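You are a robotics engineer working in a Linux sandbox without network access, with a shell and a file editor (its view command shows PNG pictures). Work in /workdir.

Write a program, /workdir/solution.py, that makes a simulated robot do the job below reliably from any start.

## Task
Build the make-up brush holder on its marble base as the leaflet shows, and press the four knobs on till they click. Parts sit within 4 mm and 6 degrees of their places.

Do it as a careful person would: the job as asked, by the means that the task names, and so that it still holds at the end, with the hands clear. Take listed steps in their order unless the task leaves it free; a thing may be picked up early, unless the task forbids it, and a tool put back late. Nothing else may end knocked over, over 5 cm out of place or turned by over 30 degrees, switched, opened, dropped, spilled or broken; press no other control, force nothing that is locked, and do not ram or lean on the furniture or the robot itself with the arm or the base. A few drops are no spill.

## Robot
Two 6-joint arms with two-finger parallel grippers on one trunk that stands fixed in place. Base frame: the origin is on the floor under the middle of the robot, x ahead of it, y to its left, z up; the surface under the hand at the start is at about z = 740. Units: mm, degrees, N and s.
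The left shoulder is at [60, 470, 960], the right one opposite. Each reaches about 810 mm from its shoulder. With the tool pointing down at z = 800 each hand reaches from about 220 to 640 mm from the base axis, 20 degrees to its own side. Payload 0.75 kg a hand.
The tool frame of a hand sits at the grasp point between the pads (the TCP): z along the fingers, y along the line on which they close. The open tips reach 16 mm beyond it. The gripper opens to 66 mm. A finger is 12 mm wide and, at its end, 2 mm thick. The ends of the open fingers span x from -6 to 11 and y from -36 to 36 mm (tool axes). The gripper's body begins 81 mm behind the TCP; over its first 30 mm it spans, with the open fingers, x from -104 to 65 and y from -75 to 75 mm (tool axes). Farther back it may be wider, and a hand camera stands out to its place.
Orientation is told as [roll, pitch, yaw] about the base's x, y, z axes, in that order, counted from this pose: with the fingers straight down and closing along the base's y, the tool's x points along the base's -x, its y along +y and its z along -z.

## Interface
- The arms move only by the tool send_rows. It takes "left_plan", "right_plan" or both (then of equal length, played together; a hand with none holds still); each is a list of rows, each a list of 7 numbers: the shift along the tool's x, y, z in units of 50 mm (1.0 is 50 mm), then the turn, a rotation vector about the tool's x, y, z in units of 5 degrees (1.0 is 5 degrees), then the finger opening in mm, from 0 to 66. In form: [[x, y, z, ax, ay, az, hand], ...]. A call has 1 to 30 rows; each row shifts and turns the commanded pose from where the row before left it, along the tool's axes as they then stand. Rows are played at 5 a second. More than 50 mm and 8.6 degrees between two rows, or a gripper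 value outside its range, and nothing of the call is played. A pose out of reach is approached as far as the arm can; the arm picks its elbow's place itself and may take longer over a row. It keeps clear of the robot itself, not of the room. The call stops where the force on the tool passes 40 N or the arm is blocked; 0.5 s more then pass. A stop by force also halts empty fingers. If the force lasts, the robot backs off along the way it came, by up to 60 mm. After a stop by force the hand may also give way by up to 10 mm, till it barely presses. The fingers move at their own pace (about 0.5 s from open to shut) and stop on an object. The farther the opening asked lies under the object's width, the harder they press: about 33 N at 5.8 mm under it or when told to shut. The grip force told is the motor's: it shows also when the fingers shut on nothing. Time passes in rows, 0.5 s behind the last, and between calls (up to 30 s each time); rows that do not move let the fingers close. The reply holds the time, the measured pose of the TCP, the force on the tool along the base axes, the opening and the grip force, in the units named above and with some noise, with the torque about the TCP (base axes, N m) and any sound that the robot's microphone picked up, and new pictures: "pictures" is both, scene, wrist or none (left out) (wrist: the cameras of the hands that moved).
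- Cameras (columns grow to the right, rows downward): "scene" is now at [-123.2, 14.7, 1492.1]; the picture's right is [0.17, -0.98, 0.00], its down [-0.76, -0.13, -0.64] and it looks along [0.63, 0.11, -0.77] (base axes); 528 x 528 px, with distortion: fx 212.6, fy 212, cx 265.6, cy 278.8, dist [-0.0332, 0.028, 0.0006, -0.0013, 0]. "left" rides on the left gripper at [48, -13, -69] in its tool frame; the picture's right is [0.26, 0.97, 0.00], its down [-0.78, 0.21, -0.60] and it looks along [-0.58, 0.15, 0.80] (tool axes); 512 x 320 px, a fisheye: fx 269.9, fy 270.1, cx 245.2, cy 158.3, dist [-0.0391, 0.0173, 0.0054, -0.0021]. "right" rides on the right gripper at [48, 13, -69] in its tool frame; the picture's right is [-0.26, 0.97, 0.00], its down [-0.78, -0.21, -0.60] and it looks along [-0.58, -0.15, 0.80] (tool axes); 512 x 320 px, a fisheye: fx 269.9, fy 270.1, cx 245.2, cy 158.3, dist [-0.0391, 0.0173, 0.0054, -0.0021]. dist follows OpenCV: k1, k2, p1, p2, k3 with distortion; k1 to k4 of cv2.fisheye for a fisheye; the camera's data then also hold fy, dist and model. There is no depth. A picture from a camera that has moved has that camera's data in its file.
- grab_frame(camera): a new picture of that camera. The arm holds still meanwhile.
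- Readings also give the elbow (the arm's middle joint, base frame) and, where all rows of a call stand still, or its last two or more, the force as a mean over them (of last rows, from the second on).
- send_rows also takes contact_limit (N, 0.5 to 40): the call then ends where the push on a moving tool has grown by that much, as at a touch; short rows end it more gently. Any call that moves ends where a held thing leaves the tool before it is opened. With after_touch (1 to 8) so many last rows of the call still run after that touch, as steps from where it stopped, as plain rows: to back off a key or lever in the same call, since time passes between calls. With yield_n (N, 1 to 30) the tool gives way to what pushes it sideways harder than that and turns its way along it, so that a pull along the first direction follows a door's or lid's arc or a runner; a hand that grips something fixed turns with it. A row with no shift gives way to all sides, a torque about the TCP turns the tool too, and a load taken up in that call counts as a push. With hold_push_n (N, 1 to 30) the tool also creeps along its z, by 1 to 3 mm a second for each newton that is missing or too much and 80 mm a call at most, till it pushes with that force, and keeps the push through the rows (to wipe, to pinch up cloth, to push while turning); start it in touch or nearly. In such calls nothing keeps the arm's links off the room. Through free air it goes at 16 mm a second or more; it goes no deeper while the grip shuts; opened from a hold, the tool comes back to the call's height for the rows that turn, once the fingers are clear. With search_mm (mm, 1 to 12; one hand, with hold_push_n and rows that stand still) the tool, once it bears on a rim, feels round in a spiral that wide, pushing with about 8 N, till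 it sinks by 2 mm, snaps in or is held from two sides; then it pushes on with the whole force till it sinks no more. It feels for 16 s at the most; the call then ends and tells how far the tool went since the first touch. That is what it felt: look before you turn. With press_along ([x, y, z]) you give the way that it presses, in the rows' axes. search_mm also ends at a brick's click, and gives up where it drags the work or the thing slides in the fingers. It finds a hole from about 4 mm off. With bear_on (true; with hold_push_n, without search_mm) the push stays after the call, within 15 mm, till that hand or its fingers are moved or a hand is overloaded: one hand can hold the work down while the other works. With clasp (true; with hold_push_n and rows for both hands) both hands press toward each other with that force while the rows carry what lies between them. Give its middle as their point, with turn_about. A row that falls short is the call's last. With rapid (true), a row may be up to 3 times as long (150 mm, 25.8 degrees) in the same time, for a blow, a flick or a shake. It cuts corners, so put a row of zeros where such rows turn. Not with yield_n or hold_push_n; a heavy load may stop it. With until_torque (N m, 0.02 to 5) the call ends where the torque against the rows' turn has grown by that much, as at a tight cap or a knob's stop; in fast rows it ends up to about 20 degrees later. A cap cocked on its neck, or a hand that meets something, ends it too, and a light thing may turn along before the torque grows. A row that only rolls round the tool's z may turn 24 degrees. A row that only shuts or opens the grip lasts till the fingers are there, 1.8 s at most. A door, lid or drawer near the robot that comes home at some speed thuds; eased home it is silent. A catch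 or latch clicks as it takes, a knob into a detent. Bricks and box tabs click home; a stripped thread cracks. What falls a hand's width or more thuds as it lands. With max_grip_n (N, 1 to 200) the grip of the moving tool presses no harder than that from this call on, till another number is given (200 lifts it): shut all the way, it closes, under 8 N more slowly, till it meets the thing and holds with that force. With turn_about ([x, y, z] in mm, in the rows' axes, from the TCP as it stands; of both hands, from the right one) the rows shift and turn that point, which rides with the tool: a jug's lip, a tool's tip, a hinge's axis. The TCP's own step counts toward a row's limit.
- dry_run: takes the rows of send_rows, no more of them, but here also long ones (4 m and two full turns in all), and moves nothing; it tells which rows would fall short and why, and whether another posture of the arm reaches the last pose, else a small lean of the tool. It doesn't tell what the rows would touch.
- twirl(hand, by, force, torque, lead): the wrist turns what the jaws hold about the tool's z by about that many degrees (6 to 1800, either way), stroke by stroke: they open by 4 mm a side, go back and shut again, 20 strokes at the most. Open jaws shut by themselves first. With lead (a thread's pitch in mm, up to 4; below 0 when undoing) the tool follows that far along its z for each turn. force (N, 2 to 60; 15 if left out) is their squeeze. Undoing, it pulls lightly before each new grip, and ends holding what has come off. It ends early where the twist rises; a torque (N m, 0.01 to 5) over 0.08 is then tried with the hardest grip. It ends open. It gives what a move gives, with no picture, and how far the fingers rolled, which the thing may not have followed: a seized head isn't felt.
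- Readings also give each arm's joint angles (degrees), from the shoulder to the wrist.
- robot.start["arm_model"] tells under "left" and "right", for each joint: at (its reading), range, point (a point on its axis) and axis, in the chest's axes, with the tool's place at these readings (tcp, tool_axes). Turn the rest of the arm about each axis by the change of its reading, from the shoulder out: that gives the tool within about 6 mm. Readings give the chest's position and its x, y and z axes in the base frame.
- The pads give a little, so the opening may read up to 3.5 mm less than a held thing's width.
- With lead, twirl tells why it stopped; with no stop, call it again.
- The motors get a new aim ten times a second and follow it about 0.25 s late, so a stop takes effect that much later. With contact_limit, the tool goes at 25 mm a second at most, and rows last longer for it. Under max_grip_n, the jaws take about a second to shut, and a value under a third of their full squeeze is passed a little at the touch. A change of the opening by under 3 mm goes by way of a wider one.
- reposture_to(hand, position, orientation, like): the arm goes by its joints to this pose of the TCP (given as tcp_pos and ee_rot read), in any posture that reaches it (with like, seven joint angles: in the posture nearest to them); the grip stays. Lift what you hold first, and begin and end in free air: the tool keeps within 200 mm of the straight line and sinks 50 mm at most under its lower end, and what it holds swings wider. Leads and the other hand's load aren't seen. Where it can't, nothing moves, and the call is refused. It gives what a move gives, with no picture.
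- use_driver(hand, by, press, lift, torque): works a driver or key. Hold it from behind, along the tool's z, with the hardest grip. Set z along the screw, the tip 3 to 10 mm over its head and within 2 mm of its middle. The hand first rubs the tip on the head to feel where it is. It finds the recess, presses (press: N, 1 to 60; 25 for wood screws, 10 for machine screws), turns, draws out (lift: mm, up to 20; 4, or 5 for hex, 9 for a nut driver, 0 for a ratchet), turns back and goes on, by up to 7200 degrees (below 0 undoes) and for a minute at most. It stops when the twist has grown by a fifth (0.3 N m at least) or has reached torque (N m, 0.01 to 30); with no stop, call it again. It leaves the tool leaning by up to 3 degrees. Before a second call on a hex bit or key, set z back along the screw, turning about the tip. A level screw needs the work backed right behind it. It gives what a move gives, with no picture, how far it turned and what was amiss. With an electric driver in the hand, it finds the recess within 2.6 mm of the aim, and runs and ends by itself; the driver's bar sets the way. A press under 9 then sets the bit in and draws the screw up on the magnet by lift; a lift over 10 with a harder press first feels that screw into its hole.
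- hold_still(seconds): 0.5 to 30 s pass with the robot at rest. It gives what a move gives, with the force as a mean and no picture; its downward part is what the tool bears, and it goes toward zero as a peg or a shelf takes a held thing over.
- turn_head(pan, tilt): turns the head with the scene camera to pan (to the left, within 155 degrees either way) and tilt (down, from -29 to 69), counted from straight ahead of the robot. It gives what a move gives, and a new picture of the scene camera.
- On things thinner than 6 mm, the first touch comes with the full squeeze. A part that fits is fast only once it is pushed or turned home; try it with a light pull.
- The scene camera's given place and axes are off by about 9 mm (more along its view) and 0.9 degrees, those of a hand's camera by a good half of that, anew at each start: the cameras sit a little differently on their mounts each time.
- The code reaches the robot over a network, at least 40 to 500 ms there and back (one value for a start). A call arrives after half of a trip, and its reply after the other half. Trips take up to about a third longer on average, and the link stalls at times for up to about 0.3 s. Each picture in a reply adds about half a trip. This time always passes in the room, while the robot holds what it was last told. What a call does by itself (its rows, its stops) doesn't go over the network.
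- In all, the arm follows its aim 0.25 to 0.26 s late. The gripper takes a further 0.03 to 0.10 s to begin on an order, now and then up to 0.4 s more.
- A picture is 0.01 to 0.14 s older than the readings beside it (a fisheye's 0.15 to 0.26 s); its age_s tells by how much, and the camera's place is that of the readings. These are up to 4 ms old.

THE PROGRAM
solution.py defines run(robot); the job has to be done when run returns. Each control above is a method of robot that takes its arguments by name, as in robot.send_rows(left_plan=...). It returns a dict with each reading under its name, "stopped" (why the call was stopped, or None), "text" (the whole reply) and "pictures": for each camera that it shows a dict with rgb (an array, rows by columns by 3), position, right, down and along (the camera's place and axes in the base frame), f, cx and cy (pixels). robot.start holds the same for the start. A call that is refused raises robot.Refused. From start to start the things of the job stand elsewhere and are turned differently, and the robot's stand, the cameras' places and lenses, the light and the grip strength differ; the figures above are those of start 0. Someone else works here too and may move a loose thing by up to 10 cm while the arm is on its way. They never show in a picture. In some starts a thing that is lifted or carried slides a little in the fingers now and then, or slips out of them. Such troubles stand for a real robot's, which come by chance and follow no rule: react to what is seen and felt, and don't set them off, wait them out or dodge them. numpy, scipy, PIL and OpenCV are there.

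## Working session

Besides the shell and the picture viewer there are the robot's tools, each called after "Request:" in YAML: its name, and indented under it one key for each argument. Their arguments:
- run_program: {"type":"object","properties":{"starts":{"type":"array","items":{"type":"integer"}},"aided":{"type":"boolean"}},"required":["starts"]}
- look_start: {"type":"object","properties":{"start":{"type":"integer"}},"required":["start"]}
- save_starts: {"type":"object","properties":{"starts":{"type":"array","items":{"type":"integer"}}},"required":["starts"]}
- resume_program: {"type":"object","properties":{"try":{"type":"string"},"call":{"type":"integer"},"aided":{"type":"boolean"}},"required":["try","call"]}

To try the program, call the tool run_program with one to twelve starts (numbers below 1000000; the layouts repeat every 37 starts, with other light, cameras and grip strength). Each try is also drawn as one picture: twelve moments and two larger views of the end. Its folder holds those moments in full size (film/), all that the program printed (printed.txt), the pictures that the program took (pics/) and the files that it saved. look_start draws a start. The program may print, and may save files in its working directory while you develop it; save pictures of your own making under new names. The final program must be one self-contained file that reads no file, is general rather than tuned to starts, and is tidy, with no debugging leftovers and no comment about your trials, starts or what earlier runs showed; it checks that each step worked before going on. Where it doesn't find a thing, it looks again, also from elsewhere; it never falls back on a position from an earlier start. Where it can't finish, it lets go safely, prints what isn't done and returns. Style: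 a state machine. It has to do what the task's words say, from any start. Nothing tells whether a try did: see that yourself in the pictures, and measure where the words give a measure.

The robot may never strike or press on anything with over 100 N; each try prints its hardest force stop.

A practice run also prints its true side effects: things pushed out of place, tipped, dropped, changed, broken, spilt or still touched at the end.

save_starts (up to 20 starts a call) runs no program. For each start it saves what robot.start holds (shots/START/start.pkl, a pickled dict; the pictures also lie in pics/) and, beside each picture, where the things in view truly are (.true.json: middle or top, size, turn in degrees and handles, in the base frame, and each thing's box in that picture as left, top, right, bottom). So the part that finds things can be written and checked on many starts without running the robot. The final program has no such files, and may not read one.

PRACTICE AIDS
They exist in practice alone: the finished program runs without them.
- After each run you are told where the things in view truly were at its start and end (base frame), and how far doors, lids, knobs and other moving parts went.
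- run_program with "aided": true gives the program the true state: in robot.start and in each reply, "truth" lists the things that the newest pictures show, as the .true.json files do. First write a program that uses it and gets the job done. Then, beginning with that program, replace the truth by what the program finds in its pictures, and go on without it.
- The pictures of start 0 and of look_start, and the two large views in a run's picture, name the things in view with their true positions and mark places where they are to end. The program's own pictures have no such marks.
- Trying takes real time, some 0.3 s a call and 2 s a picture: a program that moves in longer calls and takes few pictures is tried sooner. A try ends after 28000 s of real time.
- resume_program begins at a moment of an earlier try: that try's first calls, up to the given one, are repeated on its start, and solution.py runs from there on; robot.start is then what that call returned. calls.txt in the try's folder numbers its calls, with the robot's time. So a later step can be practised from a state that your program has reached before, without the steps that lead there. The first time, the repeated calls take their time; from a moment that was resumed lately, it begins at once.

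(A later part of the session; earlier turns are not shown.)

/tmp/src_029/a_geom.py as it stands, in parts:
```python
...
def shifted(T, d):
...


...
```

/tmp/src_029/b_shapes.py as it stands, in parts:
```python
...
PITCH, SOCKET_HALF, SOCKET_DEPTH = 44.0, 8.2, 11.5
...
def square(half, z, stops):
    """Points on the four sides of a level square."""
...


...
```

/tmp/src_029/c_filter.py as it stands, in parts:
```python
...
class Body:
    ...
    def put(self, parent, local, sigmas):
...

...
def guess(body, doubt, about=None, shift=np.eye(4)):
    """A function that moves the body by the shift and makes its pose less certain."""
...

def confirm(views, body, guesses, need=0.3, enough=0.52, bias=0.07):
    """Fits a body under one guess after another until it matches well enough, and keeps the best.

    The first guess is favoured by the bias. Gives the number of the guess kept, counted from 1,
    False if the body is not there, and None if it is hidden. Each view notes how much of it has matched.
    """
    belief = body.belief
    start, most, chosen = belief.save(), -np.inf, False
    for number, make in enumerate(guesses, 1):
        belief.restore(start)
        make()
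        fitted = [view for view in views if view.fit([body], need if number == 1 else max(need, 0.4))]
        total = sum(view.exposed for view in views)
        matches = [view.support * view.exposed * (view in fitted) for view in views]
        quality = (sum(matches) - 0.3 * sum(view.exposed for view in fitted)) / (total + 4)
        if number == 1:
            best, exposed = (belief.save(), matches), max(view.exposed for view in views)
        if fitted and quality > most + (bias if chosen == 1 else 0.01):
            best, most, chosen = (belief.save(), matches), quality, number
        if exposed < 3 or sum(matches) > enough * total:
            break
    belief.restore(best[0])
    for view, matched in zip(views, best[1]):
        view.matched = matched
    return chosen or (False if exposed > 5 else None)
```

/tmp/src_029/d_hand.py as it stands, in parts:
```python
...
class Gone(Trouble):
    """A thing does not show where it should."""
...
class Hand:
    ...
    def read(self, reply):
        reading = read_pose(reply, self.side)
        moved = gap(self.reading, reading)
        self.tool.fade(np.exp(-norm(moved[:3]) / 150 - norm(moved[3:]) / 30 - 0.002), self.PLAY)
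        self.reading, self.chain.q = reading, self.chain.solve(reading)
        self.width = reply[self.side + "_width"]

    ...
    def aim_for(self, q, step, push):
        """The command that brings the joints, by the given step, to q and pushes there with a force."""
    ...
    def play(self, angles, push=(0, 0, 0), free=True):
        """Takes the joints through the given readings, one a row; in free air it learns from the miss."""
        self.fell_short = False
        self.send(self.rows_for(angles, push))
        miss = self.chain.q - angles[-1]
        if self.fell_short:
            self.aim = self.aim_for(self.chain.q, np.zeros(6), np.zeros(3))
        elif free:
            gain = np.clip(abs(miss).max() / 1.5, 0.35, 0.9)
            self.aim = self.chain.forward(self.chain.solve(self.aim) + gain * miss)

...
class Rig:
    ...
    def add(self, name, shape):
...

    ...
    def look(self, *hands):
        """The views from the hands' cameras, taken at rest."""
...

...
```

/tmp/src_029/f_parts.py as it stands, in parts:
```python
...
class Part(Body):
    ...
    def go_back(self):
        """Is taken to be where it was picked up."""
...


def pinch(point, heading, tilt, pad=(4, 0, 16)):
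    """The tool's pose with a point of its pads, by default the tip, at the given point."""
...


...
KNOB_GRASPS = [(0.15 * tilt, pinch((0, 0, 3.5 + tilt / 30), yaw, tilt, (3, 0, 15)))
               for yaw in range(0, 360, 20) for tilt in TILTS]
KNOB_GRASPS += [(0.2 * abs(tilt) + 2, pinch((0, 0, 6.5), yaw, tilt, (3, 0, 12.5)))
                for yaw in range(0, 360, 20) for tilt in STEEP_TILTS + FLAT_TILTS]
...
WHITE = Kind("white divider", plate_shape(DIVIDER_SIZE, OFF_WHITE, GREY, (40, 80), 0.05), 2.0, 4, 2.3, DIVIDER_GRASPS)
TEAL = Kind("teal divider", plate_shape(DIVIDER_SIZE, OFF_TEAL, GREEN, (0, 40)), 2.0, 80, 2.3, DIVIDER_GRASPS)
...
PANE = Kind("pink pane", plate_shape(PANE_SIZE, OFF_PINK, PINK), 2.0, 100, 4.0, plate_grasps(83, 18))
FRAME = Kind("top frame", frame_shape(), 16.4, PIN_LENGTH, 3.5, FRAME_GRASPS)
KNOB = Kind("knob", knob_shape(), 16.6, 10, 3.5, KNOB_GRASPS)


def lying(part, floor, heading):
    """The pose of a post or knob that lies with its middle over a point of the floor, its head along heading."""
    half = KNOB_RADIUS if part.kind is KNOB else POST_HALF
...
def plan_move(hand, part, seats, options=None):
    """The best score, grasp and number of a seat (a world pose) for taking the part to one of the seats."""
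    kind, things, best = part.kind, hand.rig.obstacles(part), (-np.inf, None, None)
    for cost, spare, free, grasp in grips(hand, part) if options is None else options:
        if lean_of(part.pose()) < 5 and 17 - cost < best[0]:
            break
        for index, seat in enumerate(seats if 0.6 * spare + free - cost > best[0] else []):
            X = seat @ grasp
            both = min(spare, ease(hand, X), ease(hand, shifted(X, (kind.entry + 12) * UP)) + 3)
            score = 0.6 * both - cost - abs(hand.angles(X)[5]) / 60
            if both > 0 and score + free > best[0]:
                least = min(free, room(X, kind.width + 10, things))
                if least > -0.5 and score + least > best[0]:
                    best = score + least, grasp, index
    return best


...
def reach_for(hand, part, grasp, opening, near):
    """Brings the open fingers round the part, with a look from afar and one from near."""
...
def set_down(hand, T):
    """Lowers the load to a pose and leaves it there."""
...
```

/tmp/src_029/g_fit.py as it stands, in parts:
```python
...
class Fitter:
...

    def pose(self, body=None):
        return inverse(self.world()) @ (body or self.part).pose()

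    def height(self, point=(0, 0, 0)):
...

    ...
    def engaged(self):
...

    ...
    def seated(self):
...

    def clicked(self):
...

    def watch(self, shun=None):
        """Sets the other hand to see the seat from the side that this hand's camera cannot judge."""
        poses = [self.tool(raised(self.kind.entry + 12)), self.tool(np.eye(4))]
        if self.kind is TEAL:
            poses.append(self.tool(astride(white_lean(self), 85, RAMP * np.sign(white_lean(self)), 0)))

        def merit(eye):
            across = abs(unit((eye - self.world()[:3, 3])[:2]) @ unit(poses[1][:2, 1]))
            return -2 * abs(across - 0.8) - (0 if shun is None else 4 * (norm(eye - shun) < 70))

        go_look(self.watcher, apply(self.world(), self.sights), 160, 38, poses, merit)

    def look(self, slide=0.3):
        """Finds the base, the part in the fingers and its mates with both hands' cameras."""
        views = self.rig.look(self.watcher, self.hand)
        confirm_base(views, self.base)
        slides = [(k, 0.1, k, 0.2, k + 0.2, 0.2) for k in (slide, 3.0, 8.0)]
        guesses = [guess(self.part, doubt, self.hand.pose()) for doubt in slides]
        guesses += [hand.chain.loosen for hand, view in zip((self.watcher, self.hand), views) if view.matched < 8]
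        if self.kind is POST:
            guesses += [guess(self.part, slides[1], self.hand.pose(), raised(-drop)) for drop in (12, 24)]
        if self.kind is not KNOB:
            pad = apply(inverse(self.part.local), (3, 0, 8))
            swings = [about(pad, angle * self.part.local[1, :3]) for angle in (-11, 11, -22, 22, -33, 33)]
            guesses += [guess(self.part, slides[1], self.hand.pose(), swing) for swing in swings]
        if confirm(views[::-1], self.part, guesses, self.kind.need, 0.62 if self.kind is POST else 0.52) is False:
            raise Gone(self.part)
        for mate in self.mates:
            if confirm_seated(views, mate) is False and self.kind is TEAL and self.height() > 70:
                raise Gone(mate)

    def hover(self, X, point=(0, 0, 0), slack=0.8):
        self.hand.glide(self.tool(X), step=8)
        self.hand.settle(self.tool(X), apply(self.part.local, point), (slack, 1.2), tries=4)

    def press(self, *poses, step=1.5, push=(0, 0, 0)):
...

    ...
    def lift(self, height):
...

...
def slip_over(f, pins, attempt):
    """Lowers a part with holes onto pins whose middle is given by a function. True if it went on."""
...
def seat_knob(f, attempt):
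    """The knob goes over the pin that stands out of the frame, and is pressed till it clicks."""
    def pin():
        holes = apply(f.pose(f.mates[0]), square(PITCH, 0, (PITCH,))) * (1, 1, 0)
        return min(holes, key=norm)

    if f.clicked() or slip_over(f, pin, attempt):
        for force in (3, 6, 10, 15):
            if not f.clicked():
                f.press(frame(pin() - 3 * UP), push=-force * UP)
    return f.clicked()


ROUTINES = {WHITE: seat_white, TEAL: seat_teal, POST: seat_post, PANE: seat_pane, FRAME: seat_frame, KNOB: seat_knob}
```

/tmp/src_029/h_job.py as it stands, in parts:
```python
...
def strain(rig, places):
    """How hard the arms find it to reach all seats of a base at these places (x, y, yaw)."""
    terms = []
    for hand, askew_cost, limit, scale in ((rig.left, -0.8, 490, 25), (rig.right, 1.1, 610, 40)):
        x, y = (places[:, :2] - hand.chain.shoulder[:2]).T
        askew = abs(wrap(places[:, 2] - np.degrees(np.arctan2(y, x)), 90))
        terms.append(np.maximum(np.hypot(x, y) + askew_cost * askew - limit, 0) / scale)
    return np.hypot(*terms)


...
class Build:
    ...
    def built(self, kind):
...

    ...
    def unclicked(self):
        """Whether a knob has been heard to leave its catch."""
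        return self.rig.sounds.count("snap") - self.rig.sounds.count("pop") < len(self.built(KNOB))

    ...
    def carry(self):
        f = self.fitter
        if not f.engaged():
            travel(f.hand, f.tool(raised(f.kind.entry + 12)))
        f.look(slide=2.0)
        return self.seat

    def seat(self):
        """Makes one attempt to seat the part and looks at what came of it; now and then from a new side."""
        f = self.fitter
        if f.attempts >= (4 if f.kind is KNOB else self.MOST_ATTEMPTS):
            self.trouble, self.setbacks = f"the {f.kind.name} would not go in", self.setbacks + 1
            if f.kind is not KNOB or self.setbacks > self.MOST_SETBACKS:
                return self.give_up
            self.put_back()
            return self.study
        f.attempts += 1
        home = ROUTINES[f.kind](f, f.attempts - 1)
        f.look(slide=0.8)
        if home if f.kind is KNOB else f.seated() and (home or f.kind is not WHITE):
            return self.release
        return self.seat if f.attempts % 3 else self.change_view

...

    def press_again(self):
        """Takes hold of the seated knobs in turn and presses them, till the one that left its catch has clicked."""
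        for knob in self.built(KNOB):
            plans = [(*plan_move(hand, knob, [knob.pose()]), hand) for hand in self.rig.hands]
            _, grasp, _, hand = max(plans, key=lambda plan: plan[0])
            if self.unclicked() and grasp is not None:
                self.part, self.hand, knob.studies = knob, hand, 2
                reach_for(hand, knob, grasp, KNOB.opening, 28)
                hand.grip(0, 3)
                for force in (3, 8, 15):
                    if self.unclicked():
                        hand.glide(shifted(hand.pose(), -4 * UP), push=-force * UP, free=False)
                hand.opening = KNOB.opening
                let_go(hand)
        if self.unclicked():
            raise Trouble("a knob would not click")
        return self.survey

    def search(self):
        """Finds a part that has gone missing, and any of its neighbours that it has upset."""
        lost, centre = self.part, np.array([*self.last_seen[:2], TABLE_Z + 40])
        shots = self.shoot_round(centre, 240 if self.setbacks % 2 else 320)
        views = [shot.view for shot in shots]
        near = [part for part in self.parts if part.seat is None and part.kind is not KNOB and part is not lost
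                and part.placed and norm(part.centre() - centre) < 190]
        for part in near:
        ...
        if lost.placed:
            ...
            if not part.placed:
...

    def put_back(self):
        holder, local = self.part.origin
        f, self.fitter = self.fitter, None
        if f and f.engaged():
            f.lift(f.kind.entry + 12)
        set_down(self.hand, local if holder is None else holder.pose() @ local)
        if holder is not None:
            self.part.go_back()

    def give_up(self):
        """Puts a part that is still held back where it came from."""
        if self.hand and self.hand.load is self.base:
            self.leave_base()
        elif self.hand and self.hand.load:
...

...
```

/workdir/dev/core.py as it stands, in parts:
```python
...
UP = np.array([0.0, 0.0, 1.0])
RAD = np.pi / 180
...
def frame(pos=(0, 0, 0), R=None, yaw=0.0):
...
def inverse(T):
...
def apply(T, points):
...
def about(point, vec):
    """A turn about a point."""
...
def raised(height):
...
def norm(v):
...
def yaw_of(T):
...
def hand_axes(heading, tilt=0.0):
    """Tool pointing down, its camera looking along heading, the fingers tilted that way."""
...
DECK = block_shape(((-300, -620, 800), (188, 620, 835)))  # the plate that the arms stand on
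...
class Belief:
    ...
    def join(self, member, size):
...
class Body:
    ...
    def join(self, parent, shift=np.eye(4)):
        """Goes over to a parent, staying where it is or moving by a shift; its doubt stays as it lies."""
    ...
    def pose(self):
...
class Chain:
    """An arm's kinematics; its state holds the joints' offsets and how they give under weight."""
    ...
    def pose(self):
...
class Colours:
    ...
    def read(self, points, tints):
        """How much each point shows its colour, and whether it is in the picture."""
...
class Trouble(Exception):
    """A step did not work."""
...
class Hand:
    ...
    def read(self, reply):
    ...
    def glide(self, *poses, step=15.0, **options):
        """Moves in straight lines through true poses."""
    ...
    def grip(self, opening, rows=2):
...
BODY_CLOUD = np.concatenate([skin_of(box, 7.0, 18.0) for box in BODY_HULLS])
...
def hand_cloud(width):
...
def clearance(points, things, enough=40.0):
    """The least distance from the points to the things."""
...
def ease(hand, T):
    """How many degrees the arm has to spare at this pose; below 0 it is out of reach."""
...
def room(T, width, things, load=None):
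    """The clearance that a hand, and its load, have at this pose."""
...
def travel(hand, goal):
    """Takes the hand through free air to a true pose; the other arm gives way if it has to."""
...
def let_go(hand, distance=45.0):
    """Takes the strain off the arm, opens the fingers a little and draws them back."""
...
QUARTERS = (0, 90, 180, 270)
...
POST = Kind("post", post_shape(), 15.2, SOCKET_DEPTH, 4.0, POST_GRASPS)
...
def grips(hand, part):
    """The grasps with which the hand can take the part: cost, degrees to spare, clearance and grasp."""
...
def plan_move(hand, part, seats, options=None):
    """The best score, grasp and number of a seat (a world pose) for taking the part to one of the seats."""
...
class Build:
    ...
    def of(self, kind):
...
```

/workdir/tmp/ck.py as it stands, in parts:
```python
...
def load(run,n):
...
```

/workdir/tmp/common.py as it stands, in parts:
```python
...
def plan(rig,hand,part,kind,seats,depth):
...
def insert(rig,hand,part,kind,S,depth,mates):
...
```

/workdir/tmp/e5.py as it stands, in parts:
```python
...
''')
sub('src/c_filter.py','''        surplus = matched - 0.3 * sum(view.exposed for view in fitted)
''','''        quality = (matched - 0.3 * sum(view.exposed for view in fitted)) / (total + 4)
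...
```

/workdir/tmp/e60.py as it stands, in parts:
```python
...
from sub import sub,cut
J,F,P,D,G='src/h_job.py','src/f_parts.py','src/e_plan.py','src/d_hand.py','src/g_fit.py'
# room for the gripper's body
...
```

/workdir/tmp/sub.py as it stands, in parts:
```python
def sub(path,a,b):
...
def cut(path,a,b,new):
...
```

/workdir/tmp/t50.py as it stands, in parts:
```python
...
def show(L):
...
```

```bash
cd /workdir/tmp; cat > t65.py <<'E'
import glob,re,numpy as np,collections
for f in sorted(glob.glob('/workdir/runs/02[5-9]_*/log.txt')):
    L=open(f).read().split('\n')
    for i,l in enumerate(L):
        for s in l.split(';'):
            fits=re.findall(r'[lr]([:!])(\d\.\d+)/(\d+)',s)
            if fits and ' #' in s:
                k=2 if fits[1:] and ' l' in s and ' r' in s else 1
                if max(int(b) for o,a,b in fits[:k])<=5:print(f[14:26],s.strip()[:110],'|',L[i+1][:80])
E
python t65.py; cd ..; grep -n "pick knob" -A28 runs/029_start69/log.txt | tail -62 | cut -c1-200
```

```text
025_start114 v4 knob #12 l!0.11/4 l!0.22/11 l!0.10/11 l:0.45/10 l:0.44/10 l!0.16/9 | [29 34s] TROUBLE Toppled('the knob may lie on its side')
025_start80/ v4 knob #6 l!0.05/5 l!0.04/12 l!0.05/12 l!0.06/12 l!0.08/12 l:0.45/9 | [29 35s] TROUBLE Toppled('the knob may lie on its side')
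025_start80/ pink #2 l:0.32/4 r!0.00/0 l!0.36/3 r:0.58/4 l!0.36/3 r:0.59/4 | [333 498s] look [-0.3 -0.9  1.1 -0.1 -0.2  0.1] [3.  0.4 0.8] [ 0.  -0.  -0.   0
025_start93/ pink #3 l!0.00/2 r!0.26/5 l!0.00/2 r!0.40/3 l!0.00/2 r:0.68/4 | [330 617s] look [-3.3 -0.9  2.2 -0.2 -0.5 -0. ] [1.2 0.4 1. ] [ 0.1  0.2 -0.1  0
025_start93/ v161 knob #9 r:0.57/5 r!0.39/12 r!0.36/12 r:0.42/10 r:0.41/9 r:0.43/9 | [553 1026s] TROUBLE Toppled('the knob may lie on its side')
026_start114 v4 knob #12 l!0.17/4 l:0.43/11 l!0.20/11 l!0.03/11 l:0.44/10 l!0.19/9 | [29 33s] TROUBLE Toppled('the knob may lie on its side')
026_start114 pink #2 l!0.25/3 r:0.44/4 l!0.00/3 r:0.62/7 l!0.00/3 r:0.61/7 | [323 462s] look [ 3.5 -1.6  0.9  0.2 -0.2 -0.6] [0.6 0.3 0.5] [ 0.2 -0.1 -0.1 -0
026_start114 pink #4 l!0.00/2 r!0.00/4 l!0.00/2 r!0.00/4 l!0.00/2 r:0.54/3 | [392 557s] look [ 0.1  1.8 -0.6 -0.1 -0.2  0.5] [0.5 0.4 0.4] [ 0.2 -0.3 -0.1 -0
026_start123 pink #5 l!0.00/2 r:0.39/4 l!0.00/2 r:0.47/4 l!0.00/2 r:0.47/4 | [298 450s] look [ 5.  -1.3  0.3 -0.3 -4.8  0.1] [1.  0.3 0.6] [ 0.2 -0.2  0.5 -0
026_start130 v178 knob #10 r:0.51/4 r!0.31/13 r!0.36/11 r:0.42/9 r:0.41/9 r!0.37/9 | [629 946s] TROUBLE Toppled('the knob may lie on its side')
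026_start83/ knob #6 r:0.53/5 r:0.41/5 r!0.38/4 r!0.38/4 r:0.40/7 r:0.45/5 | [430 712s] TROUBLE Toppled('the knob may lie on its side')
027_start125 v8 knob #12 l!0.17/4 l!0.08/11 l:0.41/11 l:0.43/11 l!0.14/9 l!0.10/9 | [41 63s] TROUBLE Toppled('the knob may lie on its side')
027_start130 v154 knob #10 r:0.58/4 r!0.34/12 r!0.37/12 r:0.42/10 r:0.40/10 r:0.40/9 | [526 792s] TROUBLE Toppled('the knob may lie on its side')
027_start149 pink #4 l!0.00/3 r!0.00/0 l!0.00/3 r!0.00/0 l!0.00/3 r!0.00/0 | [311 468s] look [ 1.3 -0.4  0.3  0.  -0.3 -0.1] [0.5 0.6 0.7] [ 0.2 -0.2  0.2 -0
027_start154 v4 knob #13 l!0.18/4 l!0.25/11 l!0.24/11 l!0.16/11 l!0.18/10 l!0.12/9 | [29 38s] TROUBLE Toppled('the knob may lie on its side')
027_start163 post #2 r:0.45/5 l!0.00/1 r:0.61/5 l!0.00/1 | [253 403s] look [-0.  -1.6 -0.3 -0.4 -0.4 -0.2] [1.6 0.3 0.8] [-0.1  0.5  0.1 -0
027_start163 pink #4 l!0.00/3 r!0.00/0 l!0.00/3 r!0.00/0 l!0.00/3 r!0.00/0 | [361 557s] look [-0.5 -0.9 -1.  -0.6  0.6  1. ] [0.7 0.7 0.8] [0.  0.2 0.3 0.2 0
027_start33/ pink #3 l!0.00/2 r:0.43/4 l!0.00/2 r:0.52/4 l!0.00/2 r:0.60/5 | [293 431s] look [ 3.7 -0.2  0.6 -0.1 -1.6 -0.1] [0.8 0.4 0.6] [ 0.2  0.1  0.1  0
027_start36/ pink #3 l!0.29/3 r:0.55/4 l!0.00/3 r:0.58/4 l!0.00/3 r:0.65/7 | [272 432s] look [ 3.3 -1.4  1.4  0.1  0.1 -0.6] [0.8 0.3 0.5] [ 0.2 -0.4  0.5 -0
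029_start130 white #2 r:0.46/5 l:0.29/4 r:0.44/6 l:0.57/4 r!0.00/2 l!0.17/11 | [95 143s] look [ 0.8  1.9  1.6  0.1 -0.9  0.3] [0.4 0.3 0.6] [ 0.5 -0.4  0.5 -0.
029_start130 v157 knob #5 r:0.51/5 r!0.32/13 r!0.36/12 r:0.41/10 r:0.42/9 r:0.40/9 | [532 802s] TROUBLE Unclear('the knob may lie on its side')
029_start154 pink #6 l!0.00/3 r!0.00/1 l!0.00/3 r!0.00/1 l!0.00/3 r!0.00/1 | [376 592s] look [-14.1  -1.4  -4.3   0.1  10.7   0.2] [1.6 0.4 1.1] [ 0.1 -0.3 -
029_start34/ post #2 r!0.00/3 l!0.00/2 r:0.42/3 l!0.00/1 | [501 742s] look [ 0.6  0.4  0.5 -0.1 -0.2 -0.1] [0.4 0.4 0.3] [ 0.3  0.6  0.  -0
029_start34/ v237 marbl #2 l:0.60/3 r!0.00/2 l:0.59/3 r:0.62/3 | [810 1202s] look [ 1.9 -0.1  1.1 -0.1 -0.1  0.2] [0.5 0.4 0.4] [-0.5 -0.7  0.8 -
029_start70/ pink #4 l!0.00/3 r:0.46/4 l!0.00/3 r:0.50/4 l!0.00/3 r:0.56/5 | [294 450s] look [-4.9  1.   0.2 -0.   4.6  0. ] [0.9 0.4 0.7] [ 0.   0.1 -0.1  0
029_start70/ pink #3 l!0.00/3 r:0.42/4 l!0.00/3 r:0.59/7 l!0.00/3 r:0.61/7 | [319 500s] look [-4.   1.   0.8 -0.   0.8 -0. ] [0.7 0.4 0.5] [ 0.   0.2 -0.1 -0
029_start70/ pink #4 l!0.00/3 r!0.00/1 l!0.00/3 r!0.00/1 l!0.00/3 r!0.00/1 | [382 587s] look [ 0.8  0.7 -0.1  0.1 -0.5  0.4] [0.8 0.6 0.7] [ 0.1  0.4  0.3  0
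029_start71/ pink #4 l!0.00/3 r!0.26/4 l!0.00/3 r:0.41/4 l!0.00/3 r:0.41/4 | [325 504s] look [ 6.3 -2.   0.7 -0.4 -6.1 -0. ] [0.8 0.4 0.7] [ 0.2 -0.1  0.3 -0
340-[438 782s] == survey
341-[438 782s] == place_base
342-[438 782s] == fetch
343:[438 782s] pick knob right [ 426.2 -246.8  748.4] lean 90 tilt 75
344-       v135 knob  r:0.57/10 r:0.48/6 r:0.46/8 r:0.40/8 r!0.29/9 r!0.29/9; knob  r:0.49/11 r!0.34/6 r:0.42/9 r!0.31/8 r!0.26/9 r!0.30/9;
345-[453 810s] restage knob [ 429.9 -296.5  748.8] 90
346-[453 810s] == fetch
347:[453 810s] pick knob right [ 429.9 -296.5  748.8] lean 90 tilt 53
348-       v137 knob  r:0.61/9 r!0.38/4 r:0.45/9 r!0.36/9 r:0.43/9 r!0.31/10; knob  r:0.53/9 r!0.40/4 r!0.36/9 r!0.29/9 r!0.37/9 r!0.33/9;
349-[464 828s] == carry
350-       v139 marbl  l:0.75/18 r!0.00/0; knob  r:0.39/7 l:0.80/6; top  l:0.73/34 r:0.71/31;
351-[468 840s] look [ 1.3 -1.8 21.7  0.2  2.7 -0.4] [0.5 0.4 0.3] [-0.3 -0.9  1.  -0.1  0.   0.3]
352-[468 840s] == seat knob 0
353-[469 842s] hover [-0.9 -0.8 13.3  0.3  0.5 -0.1]
354-       v141 marbl  l:0.75/18 r!0.00/0; knob  r:0.38/7 l:0.82/6; top  l:0.74/33 r:0.65/33;
355-[470 843s] look [-1.2 -1.  13.   0.2  0.7  0.1] [0.5 0.4 0.3] [-0.2 -0.8  1.  -0.1  0.   0.3]
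356-[472 846s] hover [-0.1 -0.1 12.7 -0.1 -0.2  0.1]
357-[473 848s] press [ 0.1 -0.6  3.4 -0.2 -0.2 -0.1]
358-[474 849s] press [ 0.6  0.9  1.9  0.2 -0.6  0.3]
359-[475 851s] press [ 0.1  0.6  1.4  0.3 -0.2  0.1]
360-[476 852s] press [-0.6  0.4  1.5  1.1  0.4 -0.5]
361-[477 854s] press [-0.9  0.1  1.8  2.8  1.5 -1.6]
362-[478 855s] press [-0.9  0.1  1.8  2.9  1.5 -1.6]
363-       v143 marbl  l:0.72/18 r!0.00/0; knob  r:0.35/7 l:0.84/6; top  l:0.75/30 r:0.71/29;
364-[479 856s] look [-1.   0.1  1.8  2.9  2.  -1.6] [0.5 0.4 0.3] [-1.5 -0.2  1.1 -0.2  0.1  0.1]
365-[479 856s] == seat knob 1
366-[480 858s] press [-3.7 -1.2  2.3  3.1  3.2 -2.1]
367-[485 863s] hover [-4.3 -1.7  4.2 -0.5  1.  -0.2]
368-[486 864s] press [-0.6  0.4  1.2 -0.4 -0.1  0.1]
369-[487 866s] press [ 0.3  1.   1.3 -0.3 -0.6  0.3]
370-[488 867s] press [-0.1  0.8  1.2 -0.3 -0.6  0.2]
371-[489 868s] press [-0.1  0.8  1.2 -0.2 -0.6  0.2]
372-[490 869s] press [-0.1  0.8  1.2 -0.2 -0.6  0.2]
373-[491 870s] press [-0.1  0.8  1.2 -0.2 -0.6  0.1]
374-       v145 marbl  l:0.69/18 r!0.00/0; knob  r:0.37/7 l:0.87/6; top  l:0.73/32 r:0.66/23;
375-[492 871s] look [-0.2  0.4  1.2 -0.   0.3 -0. ] [0.5 0.4 0.3] [ 1.   0.1  0.9 -0.1  0.2  0.3]
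--
427:[544 940s] pick knob right [ 438.3 -295.6  749.5] lean 90 tilt 53
428-       v155 knob ABSENT r!0.16/9 r!0.14/4 r!0.12/9 r!0.18/9 r!0.22/9 r!0.16/10;
429-[547 947s] TROUBLE Gone('the knob is not where it should be')
430-[547 947s] == recover
431-[552 955s] note_knobs [ 477. -285.] [552. -41.] [ 414. -249.] [ 532. -177.]
432-[552 955s] == survey
433-[552 955s] == place_base
434-[552 955s] == fetch
435:[552 955s] pick knob right [551.7 -40.5 740. ] lean 0 tilt 32
436-       v157 knob  r:0.71/8 r!0.30/13 r!0.32/10 r:0.45/10 r!0.33/11 r!0.29/12; knob  r:0.67/9 r!0.23/14 r!0.26/13 r!0.29/12 r!0.26/13 r!0.32/11;
437-[562 974s] == carry
438-       v159 marbl ABSENT l!0.04/18 r!0.00/0 l!0.04/18 r!0.00/0 l!0.14/15 r!0.00/0;
439-[565 980s] TROUBLE Gone('the marble base is not where it should be')
440-[565 980s] == recover
441-[565 980s] == carry_on
442-   locate v161 marble base False
443-[568 983s] note_knobs [ 477. -285.] [344. 145.] [ 414. -249.] [ 532. -177.]
444-[568 983s] == change_view
445-[570 986s] == carry
446-       v162 marbl ABSENT l!0.03/18 r!0.00/0 l!0.04/18 r!0.00/0 l!0.15/15 r!0.00/0;
447-[571 987s] TROUBLE Gone('the marble base is not where it should be')
448-[571 987s] == give_up
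449-[572 988s] press [-1.4 -1.  24.4  0.1 -0.   0.2]
450-[579 1001s] == finish
451-[583 1008s] END cpu 68
```

```bash
cd /workdir; grep -n "DECK\b" src/*.py | head; grep -n "^BODY_HULLS" -A10 src/b_shapes.py; cat tmp/x_probe.py; ls runs | grep 030; head -c 1500 runs/030*/printed.txt
```

```text
src/b_shapes.py:245:DECK = block_shape(((-300, -620, 800), (188, 620, 835)))  # the plate that the arms stand on
src/d_hand.py:152:        self.add("deck", DECK).put(None, np.eye(4), np.zeros(6))
260:BODY_HULLS = ([(x, y, z) for x in (-22, 22) for y in (-75, 75) for z in (-81, -110)],
261-              [(x, y, z) for x in (-30, 30) for y in (-32, 32) for z in (-81, -230)],
262-              [(x, y, z) for x in (-106, -30) for y in (-26, 26) for z in (-81, -140)],
263-              [(x, y, z) for x in (22, 68) for y in (-28, 28) for z in (-58, -100)])
264-
265-
266-def finger_hulls(width):
267-    return [(np.array(h) + (0, width / 2, 0)) * (1, side, 1) for h in FINGER_HULLS for side in (-1, 1)]
268-
269-
270-def fingers_shape(width):
def run(robot):
    import re
    rig=Rig(robot)
    for h in rig.hands:h.jump(rest_pose(h))
    h=rig.right;start=h.aim
    for tilt,heading in ((53,45),(53,90),(32,20),(75,20)):
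        for y in (-200,-60,50,150):
            out=[]
            for x in (60,110,150,190,230,270):
                R=hand_axes(heading,tilt);zs=np.arange(1090,840,-10.)
                Ts=[frame(np.array((x,y,z))+Chain.HAND*R[:,2],R) for z in zs];rows=[];last=start
                for T in Ts:
                    v=gap(last,T).reshape(2,3)@last[:3,:3];rows.append([*(v[0]/50).tolist(),*(v[1]/5).tolist(),30.]);last=T
                t=robot.dry_run(right_plan=rows)['text']
                m=re.search(r'row (\d+): ([^;]*);',t)
                out.append('%d:%s%s'%(x,zs[int(m[1])-1] if m else 'ok',('B' if 'body' in m[2] else 'j') if m else ''))
            print(tilt,heading,y,*out)
    print(t[:500])
030_start0
53 45 -200 60:970.0B 110:950.0B 150:950.0B 190:870.0B 230:ok 270:ok
53 45 -60 60:970.0B 110:950.0B 150:950.0B 190:850.0B 230:ok 270:ok
53 45 50 60:970.0B 110:950.0B 150:950.0B 190:870.0B 230:ok 270:ok
53 45 150 60:1090.0j 110:1090.0j 150:1090.0j 190:1090.0j 230:1090.0j 270:1090.0j
53 90 -200 60:970.0B 110:970.0B 150:970.0B 190:970.0B 230:950.0B 270:ok
53 90 -60 60:970.0B 110:970.0B 150:970.0B 190:970.0B 230:950.0B 270:ok
53 90 50 60:970.0B 110:970.0B 150:970.0B 190:970.0B 230:950.0B 270:ok
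53 90 150 60:1090.0j 110:1090.0j 150:1090.0j 190:1090.0j 230:1090.0j 270:1090.0j
32 20 -200 60:1020.0B 110:990.0B 150:970.0B 190:880.0B 230:ok 270:ok
32 20 -60 60:1020.0B 110:1000.0B 150:970.0B 190:880.0B 230:ok 270:ok
32 20 50 60:1020.0B 110:1000.0B 150:970.0B 190:870.0B 230:ok 270:850.0j
32 20 150 60:1090.0j 110:1090.0j 150:1090.0j 190:1090.0j 230:1090.0j 270:1090.0j
75 20 -200 60:920.0B 110:880.0B 150:870.0B 190:ok 230:ok 270:ok
75 20 -60 60:920.0B 110:880.0B 150:880.0B 190:850.0B 230:ok 270:ok
75 20 50 60:920.0B 110:880.0B 150:880.0B 190:860.0B 230:ok 270:ok
75 20 150 60:1090.0j 110:1090.0j 150:1090.0j 190:1090.0j 230:1090.0j 270:1090.0j
right hand would fall short: row 1, 2, 3, 4, 5, 6, 7, 8, 9, 10, 11, 12, 13, 14, 15, 16, 17, 18, 19, 20, 21, 22, 23, 24, 25 (row 1: the arm is stretched; short by 78.0 mm and 10.0 degrees; no clear posture reaches the last pose from here)
```

```bash
cd /workdir/tmp; cat > t66.py <<'E'
from ck import *
import re
b=load('029_start69',447);deck=b.rig.things[0];print(deck.name)
for l in open('/workdir/runs/030_start0/printed.txt').read().split('\n')[:16]:
    p=l.split();tilt,heading,y=map(float,p[:3]);out=[]
    if y!=-60:continue
    for s in p[3:]:
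        m=re.match(r'(\d+):([\d.]+)B',s)
        if m:
            R=hand_axes(heading,tilt);T=frame(np.array((float(m[1]),y,float(m[2])+5))+Chain.HAND*R[:,2],R)
            out.append((m[1],m[2],round(clearance(apply(T,hand_cloud(30)),[deck],200))))
    print(p[:3],out)
L={e['n']:e for e in pickle.load(open('/workdir/runs/029_start69/log.pkl','rb'))}
for n in range(472,481):
    e=L[n];print(n,[round(clearance(apply(T,hand_cloud(17)),[deck],200)) for T in (e['pose']['right'],e['aim']['right'])],e['reply']['right_ft_force'],re.findall(r'\(row.*?\)',e['reply']['text'])[:1])
# all seats of run 029: clearance from the deck
import glob
for run in sorted(glob.glob('/workdir/runs/029_*')):
    L=pickle.load(open(run+'/log.pkl','rb'))
    c=[min(clearance(apply(e['pose'][s],hand_cloud(17)),[deck],200) for s in('left','right')) for e in L]
    print(run[-8:],np.sort(c)[[0,10,30]].round(),sum('out of reach' in e['reply']['text'] for e in L),sum('body' in e['reply']['text'] for e in L))
E
python t66.py
```

```text
ck_0438.pkl fetch
deck
['53', '45', '-60'] [('60', '970.0', -9), ('110', '950.0', -17), ('150', '950.0', -14), ('190', '850.0', -17)]
['53', '90', '-60'] [('60', '970.0', -9), ('110', '970.0', -9), ('150', '970.0', -9), ('190', '970.0', -9), ('230', '950.0', 6)]
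['32', '20', '-60'] [('60', '1020.0', 2), ('110', '1000.0', 0), ('150', '970.0', -17), ('190', '880.0', -11)]
['75', '20', '-60'] [('60', '920.0', -17), ('110', '880.0', -17), ('150', '880.0', -1), ('190', '850.0', -15)]
472 [6, 31] [1.8, 15.8, -6.1] []
473 [-3, 5] [-1.3, -6.0, 2.9] []
474 [-5, -3] [-0.5, -0.7, 4.4] []
475 [-5, -8] [-1.1, -5.5, 10.4] []
476 [-3, -11] [-0.3, -0.3, 15.7] []
477 [-1, -17] [1.1, 5.2, 18.9] []
478 [-1, -17] [1.6, 5.2, 19.2] ["(row 1: the arm would meet the robot's body; short by 13.0 mm and 6.0 degrees)"]
479 [-1, 17] [1.2, 5.2, 16.4] []
480 [1, 42] [1.6, 4.6, 7.2] []
start108 [ 0.  5. 21.] 0 0
start130 [20. 42. 46.] 0 0
start151 [ 5. 26. 54.] 0 0
start154 [18. 34. 58.] 68 0
_start32 [ 3.  8. 22.] 0 0
_start34 [2. 5. 9.] 0 0
_start36 [ 7. 31. 32.] 0 0
_start69 [-11.  -8.  -5.] 12 12
_start70 [29. 42. 50.] 0 0
_start71 [-12.   4.  10.] 0 0
_start72 [17. 35. 38.] 0 0
_start73 [ 7. 23. 33.] 0 0
```

```bash
cd /workdir/tmp; grep -n "^PITCH\|^BASE_HALF\|KNOB_RADIUS =\|, PITCH" ../src/b_shapes.py | head; grep -n "def knob_shape" -A16 ../src/b_shapes.py; for f in ../runs/029_*; do echo $f $(grep -h "locate.*marble base True" $f/log.txt | sed 's/.*\[/[/' | tr '\n' ' ') $(grep -h slide_base $f/log.txt | sed 's/.*slide_base//' | tr '\n' ' '); done; cat > t67.py <<'E'
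from ck import *
b=load('029_start108',200);rig=b.rig
post=[p for p in b.of(POST) if p.seat is None][0]
print(post.place(),b.base.place(),yaw_of(b.base.pose()),[p.name for p in b.parts if p.seat is not None])
opts={h:list(grips(h,post)) for h in rig.hands};z=b.base.place()[2]
for y in (60,145,200):
  for yaw in (0,20,45,70):
    out=[]
    for x in (255,270,285,300):
        b.base.local=frame((x,y,z),yaw=yaw)
        place=min(square(PITCH,0,(PITCH,)),key=lambda p:apply(b.base.pose(),p)[0])
        seats=[b.base.pose()@frame(place-SOCKET_DEPTH*UP,yaw=k) for k in QUARTERS]
        out.append('%d(%d):%s'%(x,seats[0][0,3],'/'.join('%.0f'%plan_move(h,post,seats,opts[h])[0] for h in rig.hands)))
    print(y,yaw,*out)
E
python t67.py
```

```text
18:BASE_HALF, BASE_HEIGHT = 60.0, 17.0
19:PITCH, SOCKET_HALF, SOCKET_DEPTH = 44.0, 8.2, 11.5
121:CORNERS = rectangle(PITCH, PITCH)
207:def knob_shape():
208-    """Origin in the middle of the foot: a cylinder with a cap on it."""
209-    s = Shape(OFF_PEARL)
210-    r, neck = KNOB_RADIUS, KNOB_HEIGHT - KNOB_RADIUS
211-    dome = [(r * np.cos(a * RAD), neck + r * np.sin(a * RAD), a) for a in range(3, 90, 4)]
212-    s.profile = np.array([(r, z, 0) for z in np.linspace(2.5, neck - 1, 3)] + dome)
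213-    for angle in range(0, 360, 20):
214-        out, along = turn([0, 0, angle])[:, :2].T
215-        for radius, z, first, second, crease, worth in ((r - 1, 0, unit(out - UP), -UP, DARKER, 0.3),
216-                                                        (r, 1, out, unit(out - UP), ANY, 0.15),
217-                                                        (r, 10.8, unit(out + 0.3 * UP), out, DARKER, 0.25)):
218-            middle = radius * out + z * UP
219-            s.edge(middle - along, middle + along, first, second, crease, worth=worth)
220-    s.ring((0, 0), 3.0, 0, facing=-1, hole=True, count=8, worth=5.0, crease=DARKER, rim=DARKER)
221-    s.box((-6, -6, 0), (6, 6, 10))
222-    s.box((-3, -3, 0), (3, 3, 16))
223-    s.paint(np.r_[square(3.5, 11, (0,)), [(0, 0, 15)]], PALE, 1.0)
../runs/029_start108 [511.4 234. 757. ] -166 [256.2 193.4 757. ] 174 [256.6 148.1 757. ] 159 left goal [250. 190.] 171 left goal [250. 140.] 160
../runs/029_start130 [342.2 62.7 757. ] 105
../runs/029_start151 [432.3 72.8 757. ] 131 [396.4 58.7 757. ] 159 [385.2 47.8 757. ] 174 left goal [380. 50.] 159 left goal [370. 40.] 173
../runs/029_start154 [410. 92.6 757.1] 158 [374.9 87.8 757. ] 153 left goal [370. 80.] 153
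../runs/029_start32 [398.7 125.2 757. ] 145 [285.9 114.4 757.1] 162 left goal [280. 110.] 160
../runs/029_start34 [529.8 231.3 757. ] -76 [270.3 202.4 757.1] -103 [266.8 175.8 757.1] -117 left goal [260. 200.] -106 left goal [260. 170.] -117
../runs/029_start36 [514.1 89.9 757. ] -8 [369.5 43.6 756.8] -8 left goal [360. 40.] -9
../runs/029_start69 [399.9 125.4 757. ] -34 [300.2 116.8 757.1] -17 left goal [290. 110.] -20
../runs/029_start70 [382.8 118.8 757. ] -117 [360.9 98.6 757.1] -115 left goal [350. 90.] -117
../runs/029_start71 [529.9 232.7 757. ] -166 [270.9 193.4 757. ] 174 left goal [260. 190.] 171
../runs/029_start72 [340.9 66.2 757. ] 78 [351.8 66.8 756.9] 86 left goal [340. 50.] 81
../runs/029_start73 [516.8 89. 756.9] 173 [370. 47.2 756.8] 172 left goal [360. 40.] 171
ck_0189.pkl carry
[489.6  71.3 801. ] [257.1 146.9 756.9] 159.45980702334734 ['white divider', 'teal divider']
60 0 255(211):14/-inf 270(226):14/-7 285(241):15/-4 300(256):15/-4
60 20 255(198):-2/-inf 270(213):14/-3 285(228):14/-3 300(243):15/-3
60 45 255(192):-inf/-inf 270(207):9/-3 285(222):15/-3 300(237):15/-3
60 70 255(198):-5/-6 270(213):14/-3 285(228):15/-3 300(243):15/-4
145 0 255(211):14/-inf 270(226):14/-6 285(241):14/-3 300(256):15/-3
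145 20 255(198):-2/-inf 270(213):14/-2 285(228):14/-2 300(243):14/-2
145 45 255(192):-inf/-inf 270(207):9/-4 285(222):14/-4 300(237):14/-4
145 70 255(198):-2/-inf 270(213):14/-inf 285(228):15/-inf 300(243):15/-inf
200 0 255(211):14/-inf 270(226):14/-6 285(241):14/-6 300(256):14/-7
200 20 255(198):-2/-inf 270(213):14/-6 285(228):14/-8 300(243):14/-9
200 45 255(192):-inf/-inf 270(207):8/-inf 285(222):14/-inf 300(237):14/-inf
200 70 255(198):-5/-inf 270(213):13/-inf 285(228):15/-inf 300(243):15/-inf
```

```bash
cd /workdir; cat > tmp/e1.py <<'E'
import sys;sys.path.insert(0,'/workdir/tmp')
from sub import *
# base not too near the deck
sub('src/h_job.py','''    terms = []
    for hand, askew_cost''','''    nearest_socket = places[:, 0] - PITCH * (abs(np.cos(places[:, 2] * RAD)) + abs(np.sin(places[:, 2] * RAD)))
    terms = [np.maximum(216 - nearest_socket, 0) / 7]
    for hand, askew_cost''')
sub('src/h_job.py','return np.hypot(*terms)','return np.linalg.norm(terms, axis=0)')
# carry
sub('src/h_job.py','''        f = self.fitter
        if not f.engaged():
            travel(f.hand, f.tool(raised(f.kind.entry + 12)))
''','''        """Brings the part over its seat. A plate may have swung in the fingers, so it is first looked at higher up."""
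        f = self.fitter
        if not f.engaged():
            if f.kind in PLATES and ease(f.hand, f.above(36)) > 0:
                travel(f.hand, f.above(36))
                f.look(slide=2.0)
            travel(f.hand, f.above(12))
''')
sub('src/f_parts.py','''KNOB_GRASPS)


def lying''','''KNOB_GRASPS)
PLATES = (WHITE, TEAL, PANE)


def lying''')
sub('src/g_fit.py','''    def pose(self, body=None):''','''    def above(self, height):
        """The tool's pose that holds the part so far over the mouth of its seat."""
        return self.tool(raised(self.kind.entry + height))

    def pose(self, body=None):''')
sub('src/g_fit.py','''        poses = [self.tool(raised(self.kind.entry + 12)), self.tool(np.eye(4))]
''','''        poses = [self.above(12), self.tool(np.eye(4))] + [self.above(36)] * (self.kind in PLATES)
''')
cut('src/g_fit.py','''        slides = [(k, 0.1, k, 0.2, k + 0.2, 0.2) for k in (slide, 3.0, 8.0)]''','''        for mate in self.mates:
            if confirm_seated''','''        self.confirm_grip(views[::-1], slide)
''')
sub('src/g_fit.py','''    def hover(self, X''','''    def confirm_grip(self, views, slide):
        """Finds how the part sits in the fingers: it may have slid or swung, or have been pushed up."""
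        part, tool, need = self.part, self.hand.pose(), self.kind.need
        slides = [(k, 0.1, k, 0.2, k + 0.2, 0.2) for k in (slide, 3.0, 8.0)]
        guesses = [guess(part, doubt, tool) for doubt in slides]
        guesses += [view.camera.parent.parent.loosen for view in views[::-1] if view.matched < 8]
        if self.kind is POST:
            guesses += [guess(part, slides[1], tool, raised(-drop)) for drop in (12, 24)]
        if self.kind is not KNOB:
            pad = apply(inverse(part.local), (3, 0, 8))
            swings = [about(pad, angle * part.local[1, :3]) for angle in (-11, 11, -22, 22, -33, 33)]
            guesses += [guess(part, slides[1], tool, swing) for swing in swings]
        least = 5.5 if self.kind is PANE and self.height() < 20 else 3
        if confirm(views, part, guesses, need, 0.62 if self.kind is POST else 0.52, least=least) is False:
            raise Gone(part)
        if self.height() < -1.9:
            confirm(views, part, [guess(part, slides[1], tool, raised(rise)) for rise in (0, 7)], need, 1.0, 0.03)

    def hover(self, X''')
sub('src/c_filter.py','enough=0.52, bias=0.07):','enough=0.52, bias=0.07, least=3):')
sub('src/c_filter.py','''    False if the body is not there, and None if it is hidden. Each view notes how much of it has matched.
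''','''    False if the body is not there, and None if it is hidden. Further guesses are made only if the least
    length of its edges should show. Each view notes how much of it has matched.
''')
sub('src/c_filter.py','if exposed < 3 or','if exposed < least or')
sub('src/c_filter.py','(False if exposed > 5 else None)','(False if exposed > max(5, least) else None)')
# falling short
sub('src/d_hand.py','''        self.width = reply[self.side + "_width"]''','''        self.width, self.force = reply[self.side + "_width"], np.array(reply[self.side + "_ft_force"])''')
sub('src/d_hand.py','self.aim = self.aim_for(self.chain.q, np.zeros(6), np.zeros(3))','self.aim = self.aim_for(self.chain.q, np.zeros(6), -self.force)')
sub('src/d_hand.py','''        self.add("deck", DECK).put(None, np.eye(4), np.zeros(6))''','''        self.deck = self.add("deck", DECK)
        self.deck.put(None, np.eye(4), np.zeros(6))''')
sub('src/f_parts.py','''                least = min(free, room(X, kind.width + 10, things))
''','''                least = min(free, room(X, kind.width + 10, things))
                if kind is KNOB:  # pressing it takes room over the deck
                    least = min(least, clearance(apply(X, BODY_CLOUD), [hand.rig.deck]) - 12 * (X[2, 3] > 820))
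''')
sub('src/f_parts.py','pinch((0, 0, 6.5), yaw','pinch((0, 0, 7.7), yaw')
# a knob that is on its pin is left there and pressed again
sub('src/h_job.py','''        if home if f.kind is KNOB else f.seated() and (home or f.kind is not WHITE):
            return self.release''','''        if f.clicked() if f.kind is KNOB and not home else f.seated() and (home or f.kind is not WHITE):
            return self.release''')
E
python tmp/e1.py; grep -n "def seat_knob" -A14 src/g_fit.py | head -3; grep -h "release knob" -B1 runs/029_*/log.txt | grep look | sed 's/.*look//' | cut -c1-40 | awk '{print}' | sort -k3 | tail -50 | tr '\n' ' '
```

```text
356:def seat_knob(f, attempt):
357-    """The knob goes over the pin that stands out of the frame, and is pressed till it clicks."""
358-    def pin():
 [ 2.   0.2  3.2 -0.1  1.2 -0. ] [0.4 0.  [-0.2  0.   0.9 -2.   1.2 -0.1] [0.5 0.  [ 1.   1.1  1.2 -0.1  0.2  0.2] [0.4 0.  [-1.1  1.   1.7  0.  -0.  -0.2] [0.3 0.  [ 0.7  0.1  0.9 -0.5 -0.4 -0.1] [0.5 0.  [ 0.4  0.3  1.4 -0.4  0.9 -0.2] [0.4 0.  [ 0.2  0.5  0.6 -0.6 -0.2  0.2] [0.4 0.  [ 0.6  0.6  1.1 -0.2  0.4 -0.1] [0.4 0.  [ 3.2  0.7  0.7  0.4 -1.   0.5] [0.4 0.  [-0.9  0.1  1.   0.1 -0.4 -0.1] [0.5 0.  [ 0.9  1.   1.  -0.5  0.6  0.1] [0.4 0.  [ 0.3  1.   1.4  0.1 -0.1 -0.2] [0.4 0.  [-0.   0.3  1.  -0.2  0.5  0.1] [0.4 0.  [-0.4 -1.7  1.  -0.3 -0.1  0.3] [0.6 0.  [-0.1  1.3  1.2  0.   1.1  0. ] [0.5 0.  [-0.6 -0.5  1.3  0.2 -0.1  0.1] [0.4 0.  [-0.1 -0.2  1.3  0.2 -0.4 -0.1] [0.5 0.  [ 0.3  1.3  2.7  0.   1.4 -0.4] [0.8 0.  [-0.6  0.8  1.3 -0.3 -0.2 -0. ] [0.5 0.  [-1.6 -0.1  1.4  0.1  0.   0.2] [0.5 0.  [-1.8  1.7  1.4  0.2  0.   0.3] [0.4 0.  [-1.3  2.4  1.4  0.6  0.4  0.2] [0.4 0.  [-1.4 -1.5  1.6  0.2 -1.2 -0.1] [0.5 0.  [-0.4  1.2  1.9  0.2  0.5 -0.6] [0.6 0.  [-0.4  1.3  1.9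 -0.4  0.3  0.1] [0.7 0.  [ 0.9  2.2  2.2 -0.4  2.5 -0. ] [0.5 0.  [-0.2  0.2  2.3  0.2 -0.1  0. ] [0.4 0.  [ 1.6  2.3  2.2 -0.4  0.2  0.2] [0.3 0.  [-2.6  1.2  2.8 -0.2 -0.8  0.2] [0.5 0.  [-0.   0.6  3.6 -1.  -0.4  0.5] [0.4 0.  [ 1.9 -0.1  1.1 -0.1 -0.1  0.2] [0.5 0.  [ 2.3 -0.1  1.3 -0.1 -0.4  0.1] [0.5 0.  [ 0.7 -0.1  1.8 -0.4 -0.6 -0. ] [0.4 0.  [ 2.3 -0.1  2.9 -0.2  0.5  0. ] [0.4 0.  [ 0.5 -0.3  1.2  0.2 -0.1  0.1] [0.5 0.  [ 1.9 -1.   1.  -0.1  0.6 -0. ] [0.5 0.  [ 2.1 -1.1  1.2  0.2 -0.1  0.3] [0.5 0. 
```

```bash
cd /workdir; cat > tmp/e2.py <<'E'
import sys;sys.path.insert(0,'/workdir/tmp')
from sub import *
sub('src/h_job.py','''        if f.clicked() if f.kind is KNOB and not home else f.seated() and (home or f.kind is not WHITE):''',
'''        if f.kind is KNOB and f.clicked() or f.seated() and (home or f.kind not in (WHITE, KNOB)):''')
cut('src/g_fit.py','''    if f.clicked() or slip_over(f, pin, attempt):''','''

ROUTINES''','''    if not f.clicked() and not slip_over(f, pin, attempt):
        return False
    for force in (3, 6, 10, 15):
        if not f.clicked():
            f.press(frame(pin() - 3 * UP), push=-force * UP)
    return True
''')
sub('src/f_parts.py','16.6, 10, 3.5, KNOB_GRASPS','16.6, 10, 5.0, KNOB_GRASPS')
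cut('src/h_job.py','''    def press_again(self):''','''    def search(self):''','''    def press_again(self):
        """Takes hold of the seated knobs in turn, the last one first, and presses them till the click is heard."""
        for knob in sorted(self.built(KNOB), key=lambda knob: knob is not self.part):
            plans = [(*plan_move(hand, knob, [knob.pose()]), hand) for hand in self.rig.hands]
            _, grasp, _, hand = max(plans, key=lambda plan: plan[0])
            if self.unclicked() and grasp is not None:
                self.part, self.hand, knob.studies = knob, hand, 2
                reach_for(hand, knob, shifted(grasp, 3 * UP), KNOB.opening, 28)
                hand.grip(0, 3)
                for force in (3, 8, 15):
                    if self.unclicked():
                        hand.glide(shifted(hand.pose(), -4 * UP), push=-force * UP, free=False)
                hand.opening = KNOB.opening
                let_go(hand)
        if self.unclicked():
            raise Trouble("a knob would not click")
        return self.survey

''')
cut('src/h_job.py','''    def put_back(self):''','''    def give_up''','''    def put_back(self):
        holder, local = self.part.origin
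        f = self.fitter
        if f and f.engaged():
            f.lift(f.kind.entry + 12)
            if f.height() < f.kind.entry + 2:
                raise Trouble(f"the {f.kind.name} is stuck")
        self.fitter = None
        set_down(self.hand, local if holder is None else holder.pose() @ local)
        if holder is not None:
            self.part.go_back()

''')
sub('src/h_job.py','''        """Whether a knob has been heard to leave its catch."""''','''        """Whether a knob on its pin has not been heard to click, or has been heard to leave its catch."""''')
E
python tmp/e2.py; python tmp/lint.py; python dev/build.py tmp/dbg.py; cd tmp; python t62.py; grep -n "def shifted" -A3 ../src/a_geom.py
```

```text
ck_0096.pkl carry
before [17.2  0.1 31.7  1.8 -2.3 -1.3]
9 l:0.24/10 r!0.17/12 l!0.25/10 r!0.13/12 l!0.27/8 r!0.28/14 l!0.36/7 r!0.15/13 l!0.25/11 r!0.17/13 l!0.34/7 r!0.17/13 l!0.28/13 r!0.17/16 l!0.31/8 r!0.12/12 l!0.33/11 r:0.44/16
after [-38.7  -0.1  30.9   1.9  45.7  -0.9]
ck_0102.pkl carry
before [-24.9  13.9  -2.7  -9.5  -2.    4.2]
1 l:0.49/8 r:0.58/14
2 l:0.46/8 r:0.58/14 l:0.55/9 r:0.62/19
after [-31.6  15.2   4.6  -9.1  -0.2   4.3]
ck_0102.pkl carry
before [-0.2  1.1  5.8 -0.2 -0.4  0.4]
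1 l:0.74/9 r:0.66/20
after [-0.3  1.2  6.  -0.1 -0.4  0.4]
['0306', '0318', '0343', '0354']
ck_0354.pkl carry
before [-0.  -1.4 -0.1  0.   0.1  0.2]
None l!0.00/3 r!0.00/1
after [ 0.1 -1.5 -0.3  0.   0.1  0.2]
52:def shifted(T, d):
53-    return frame(T[:3, 3] + d, T[:3, :3])
54-
55-
```

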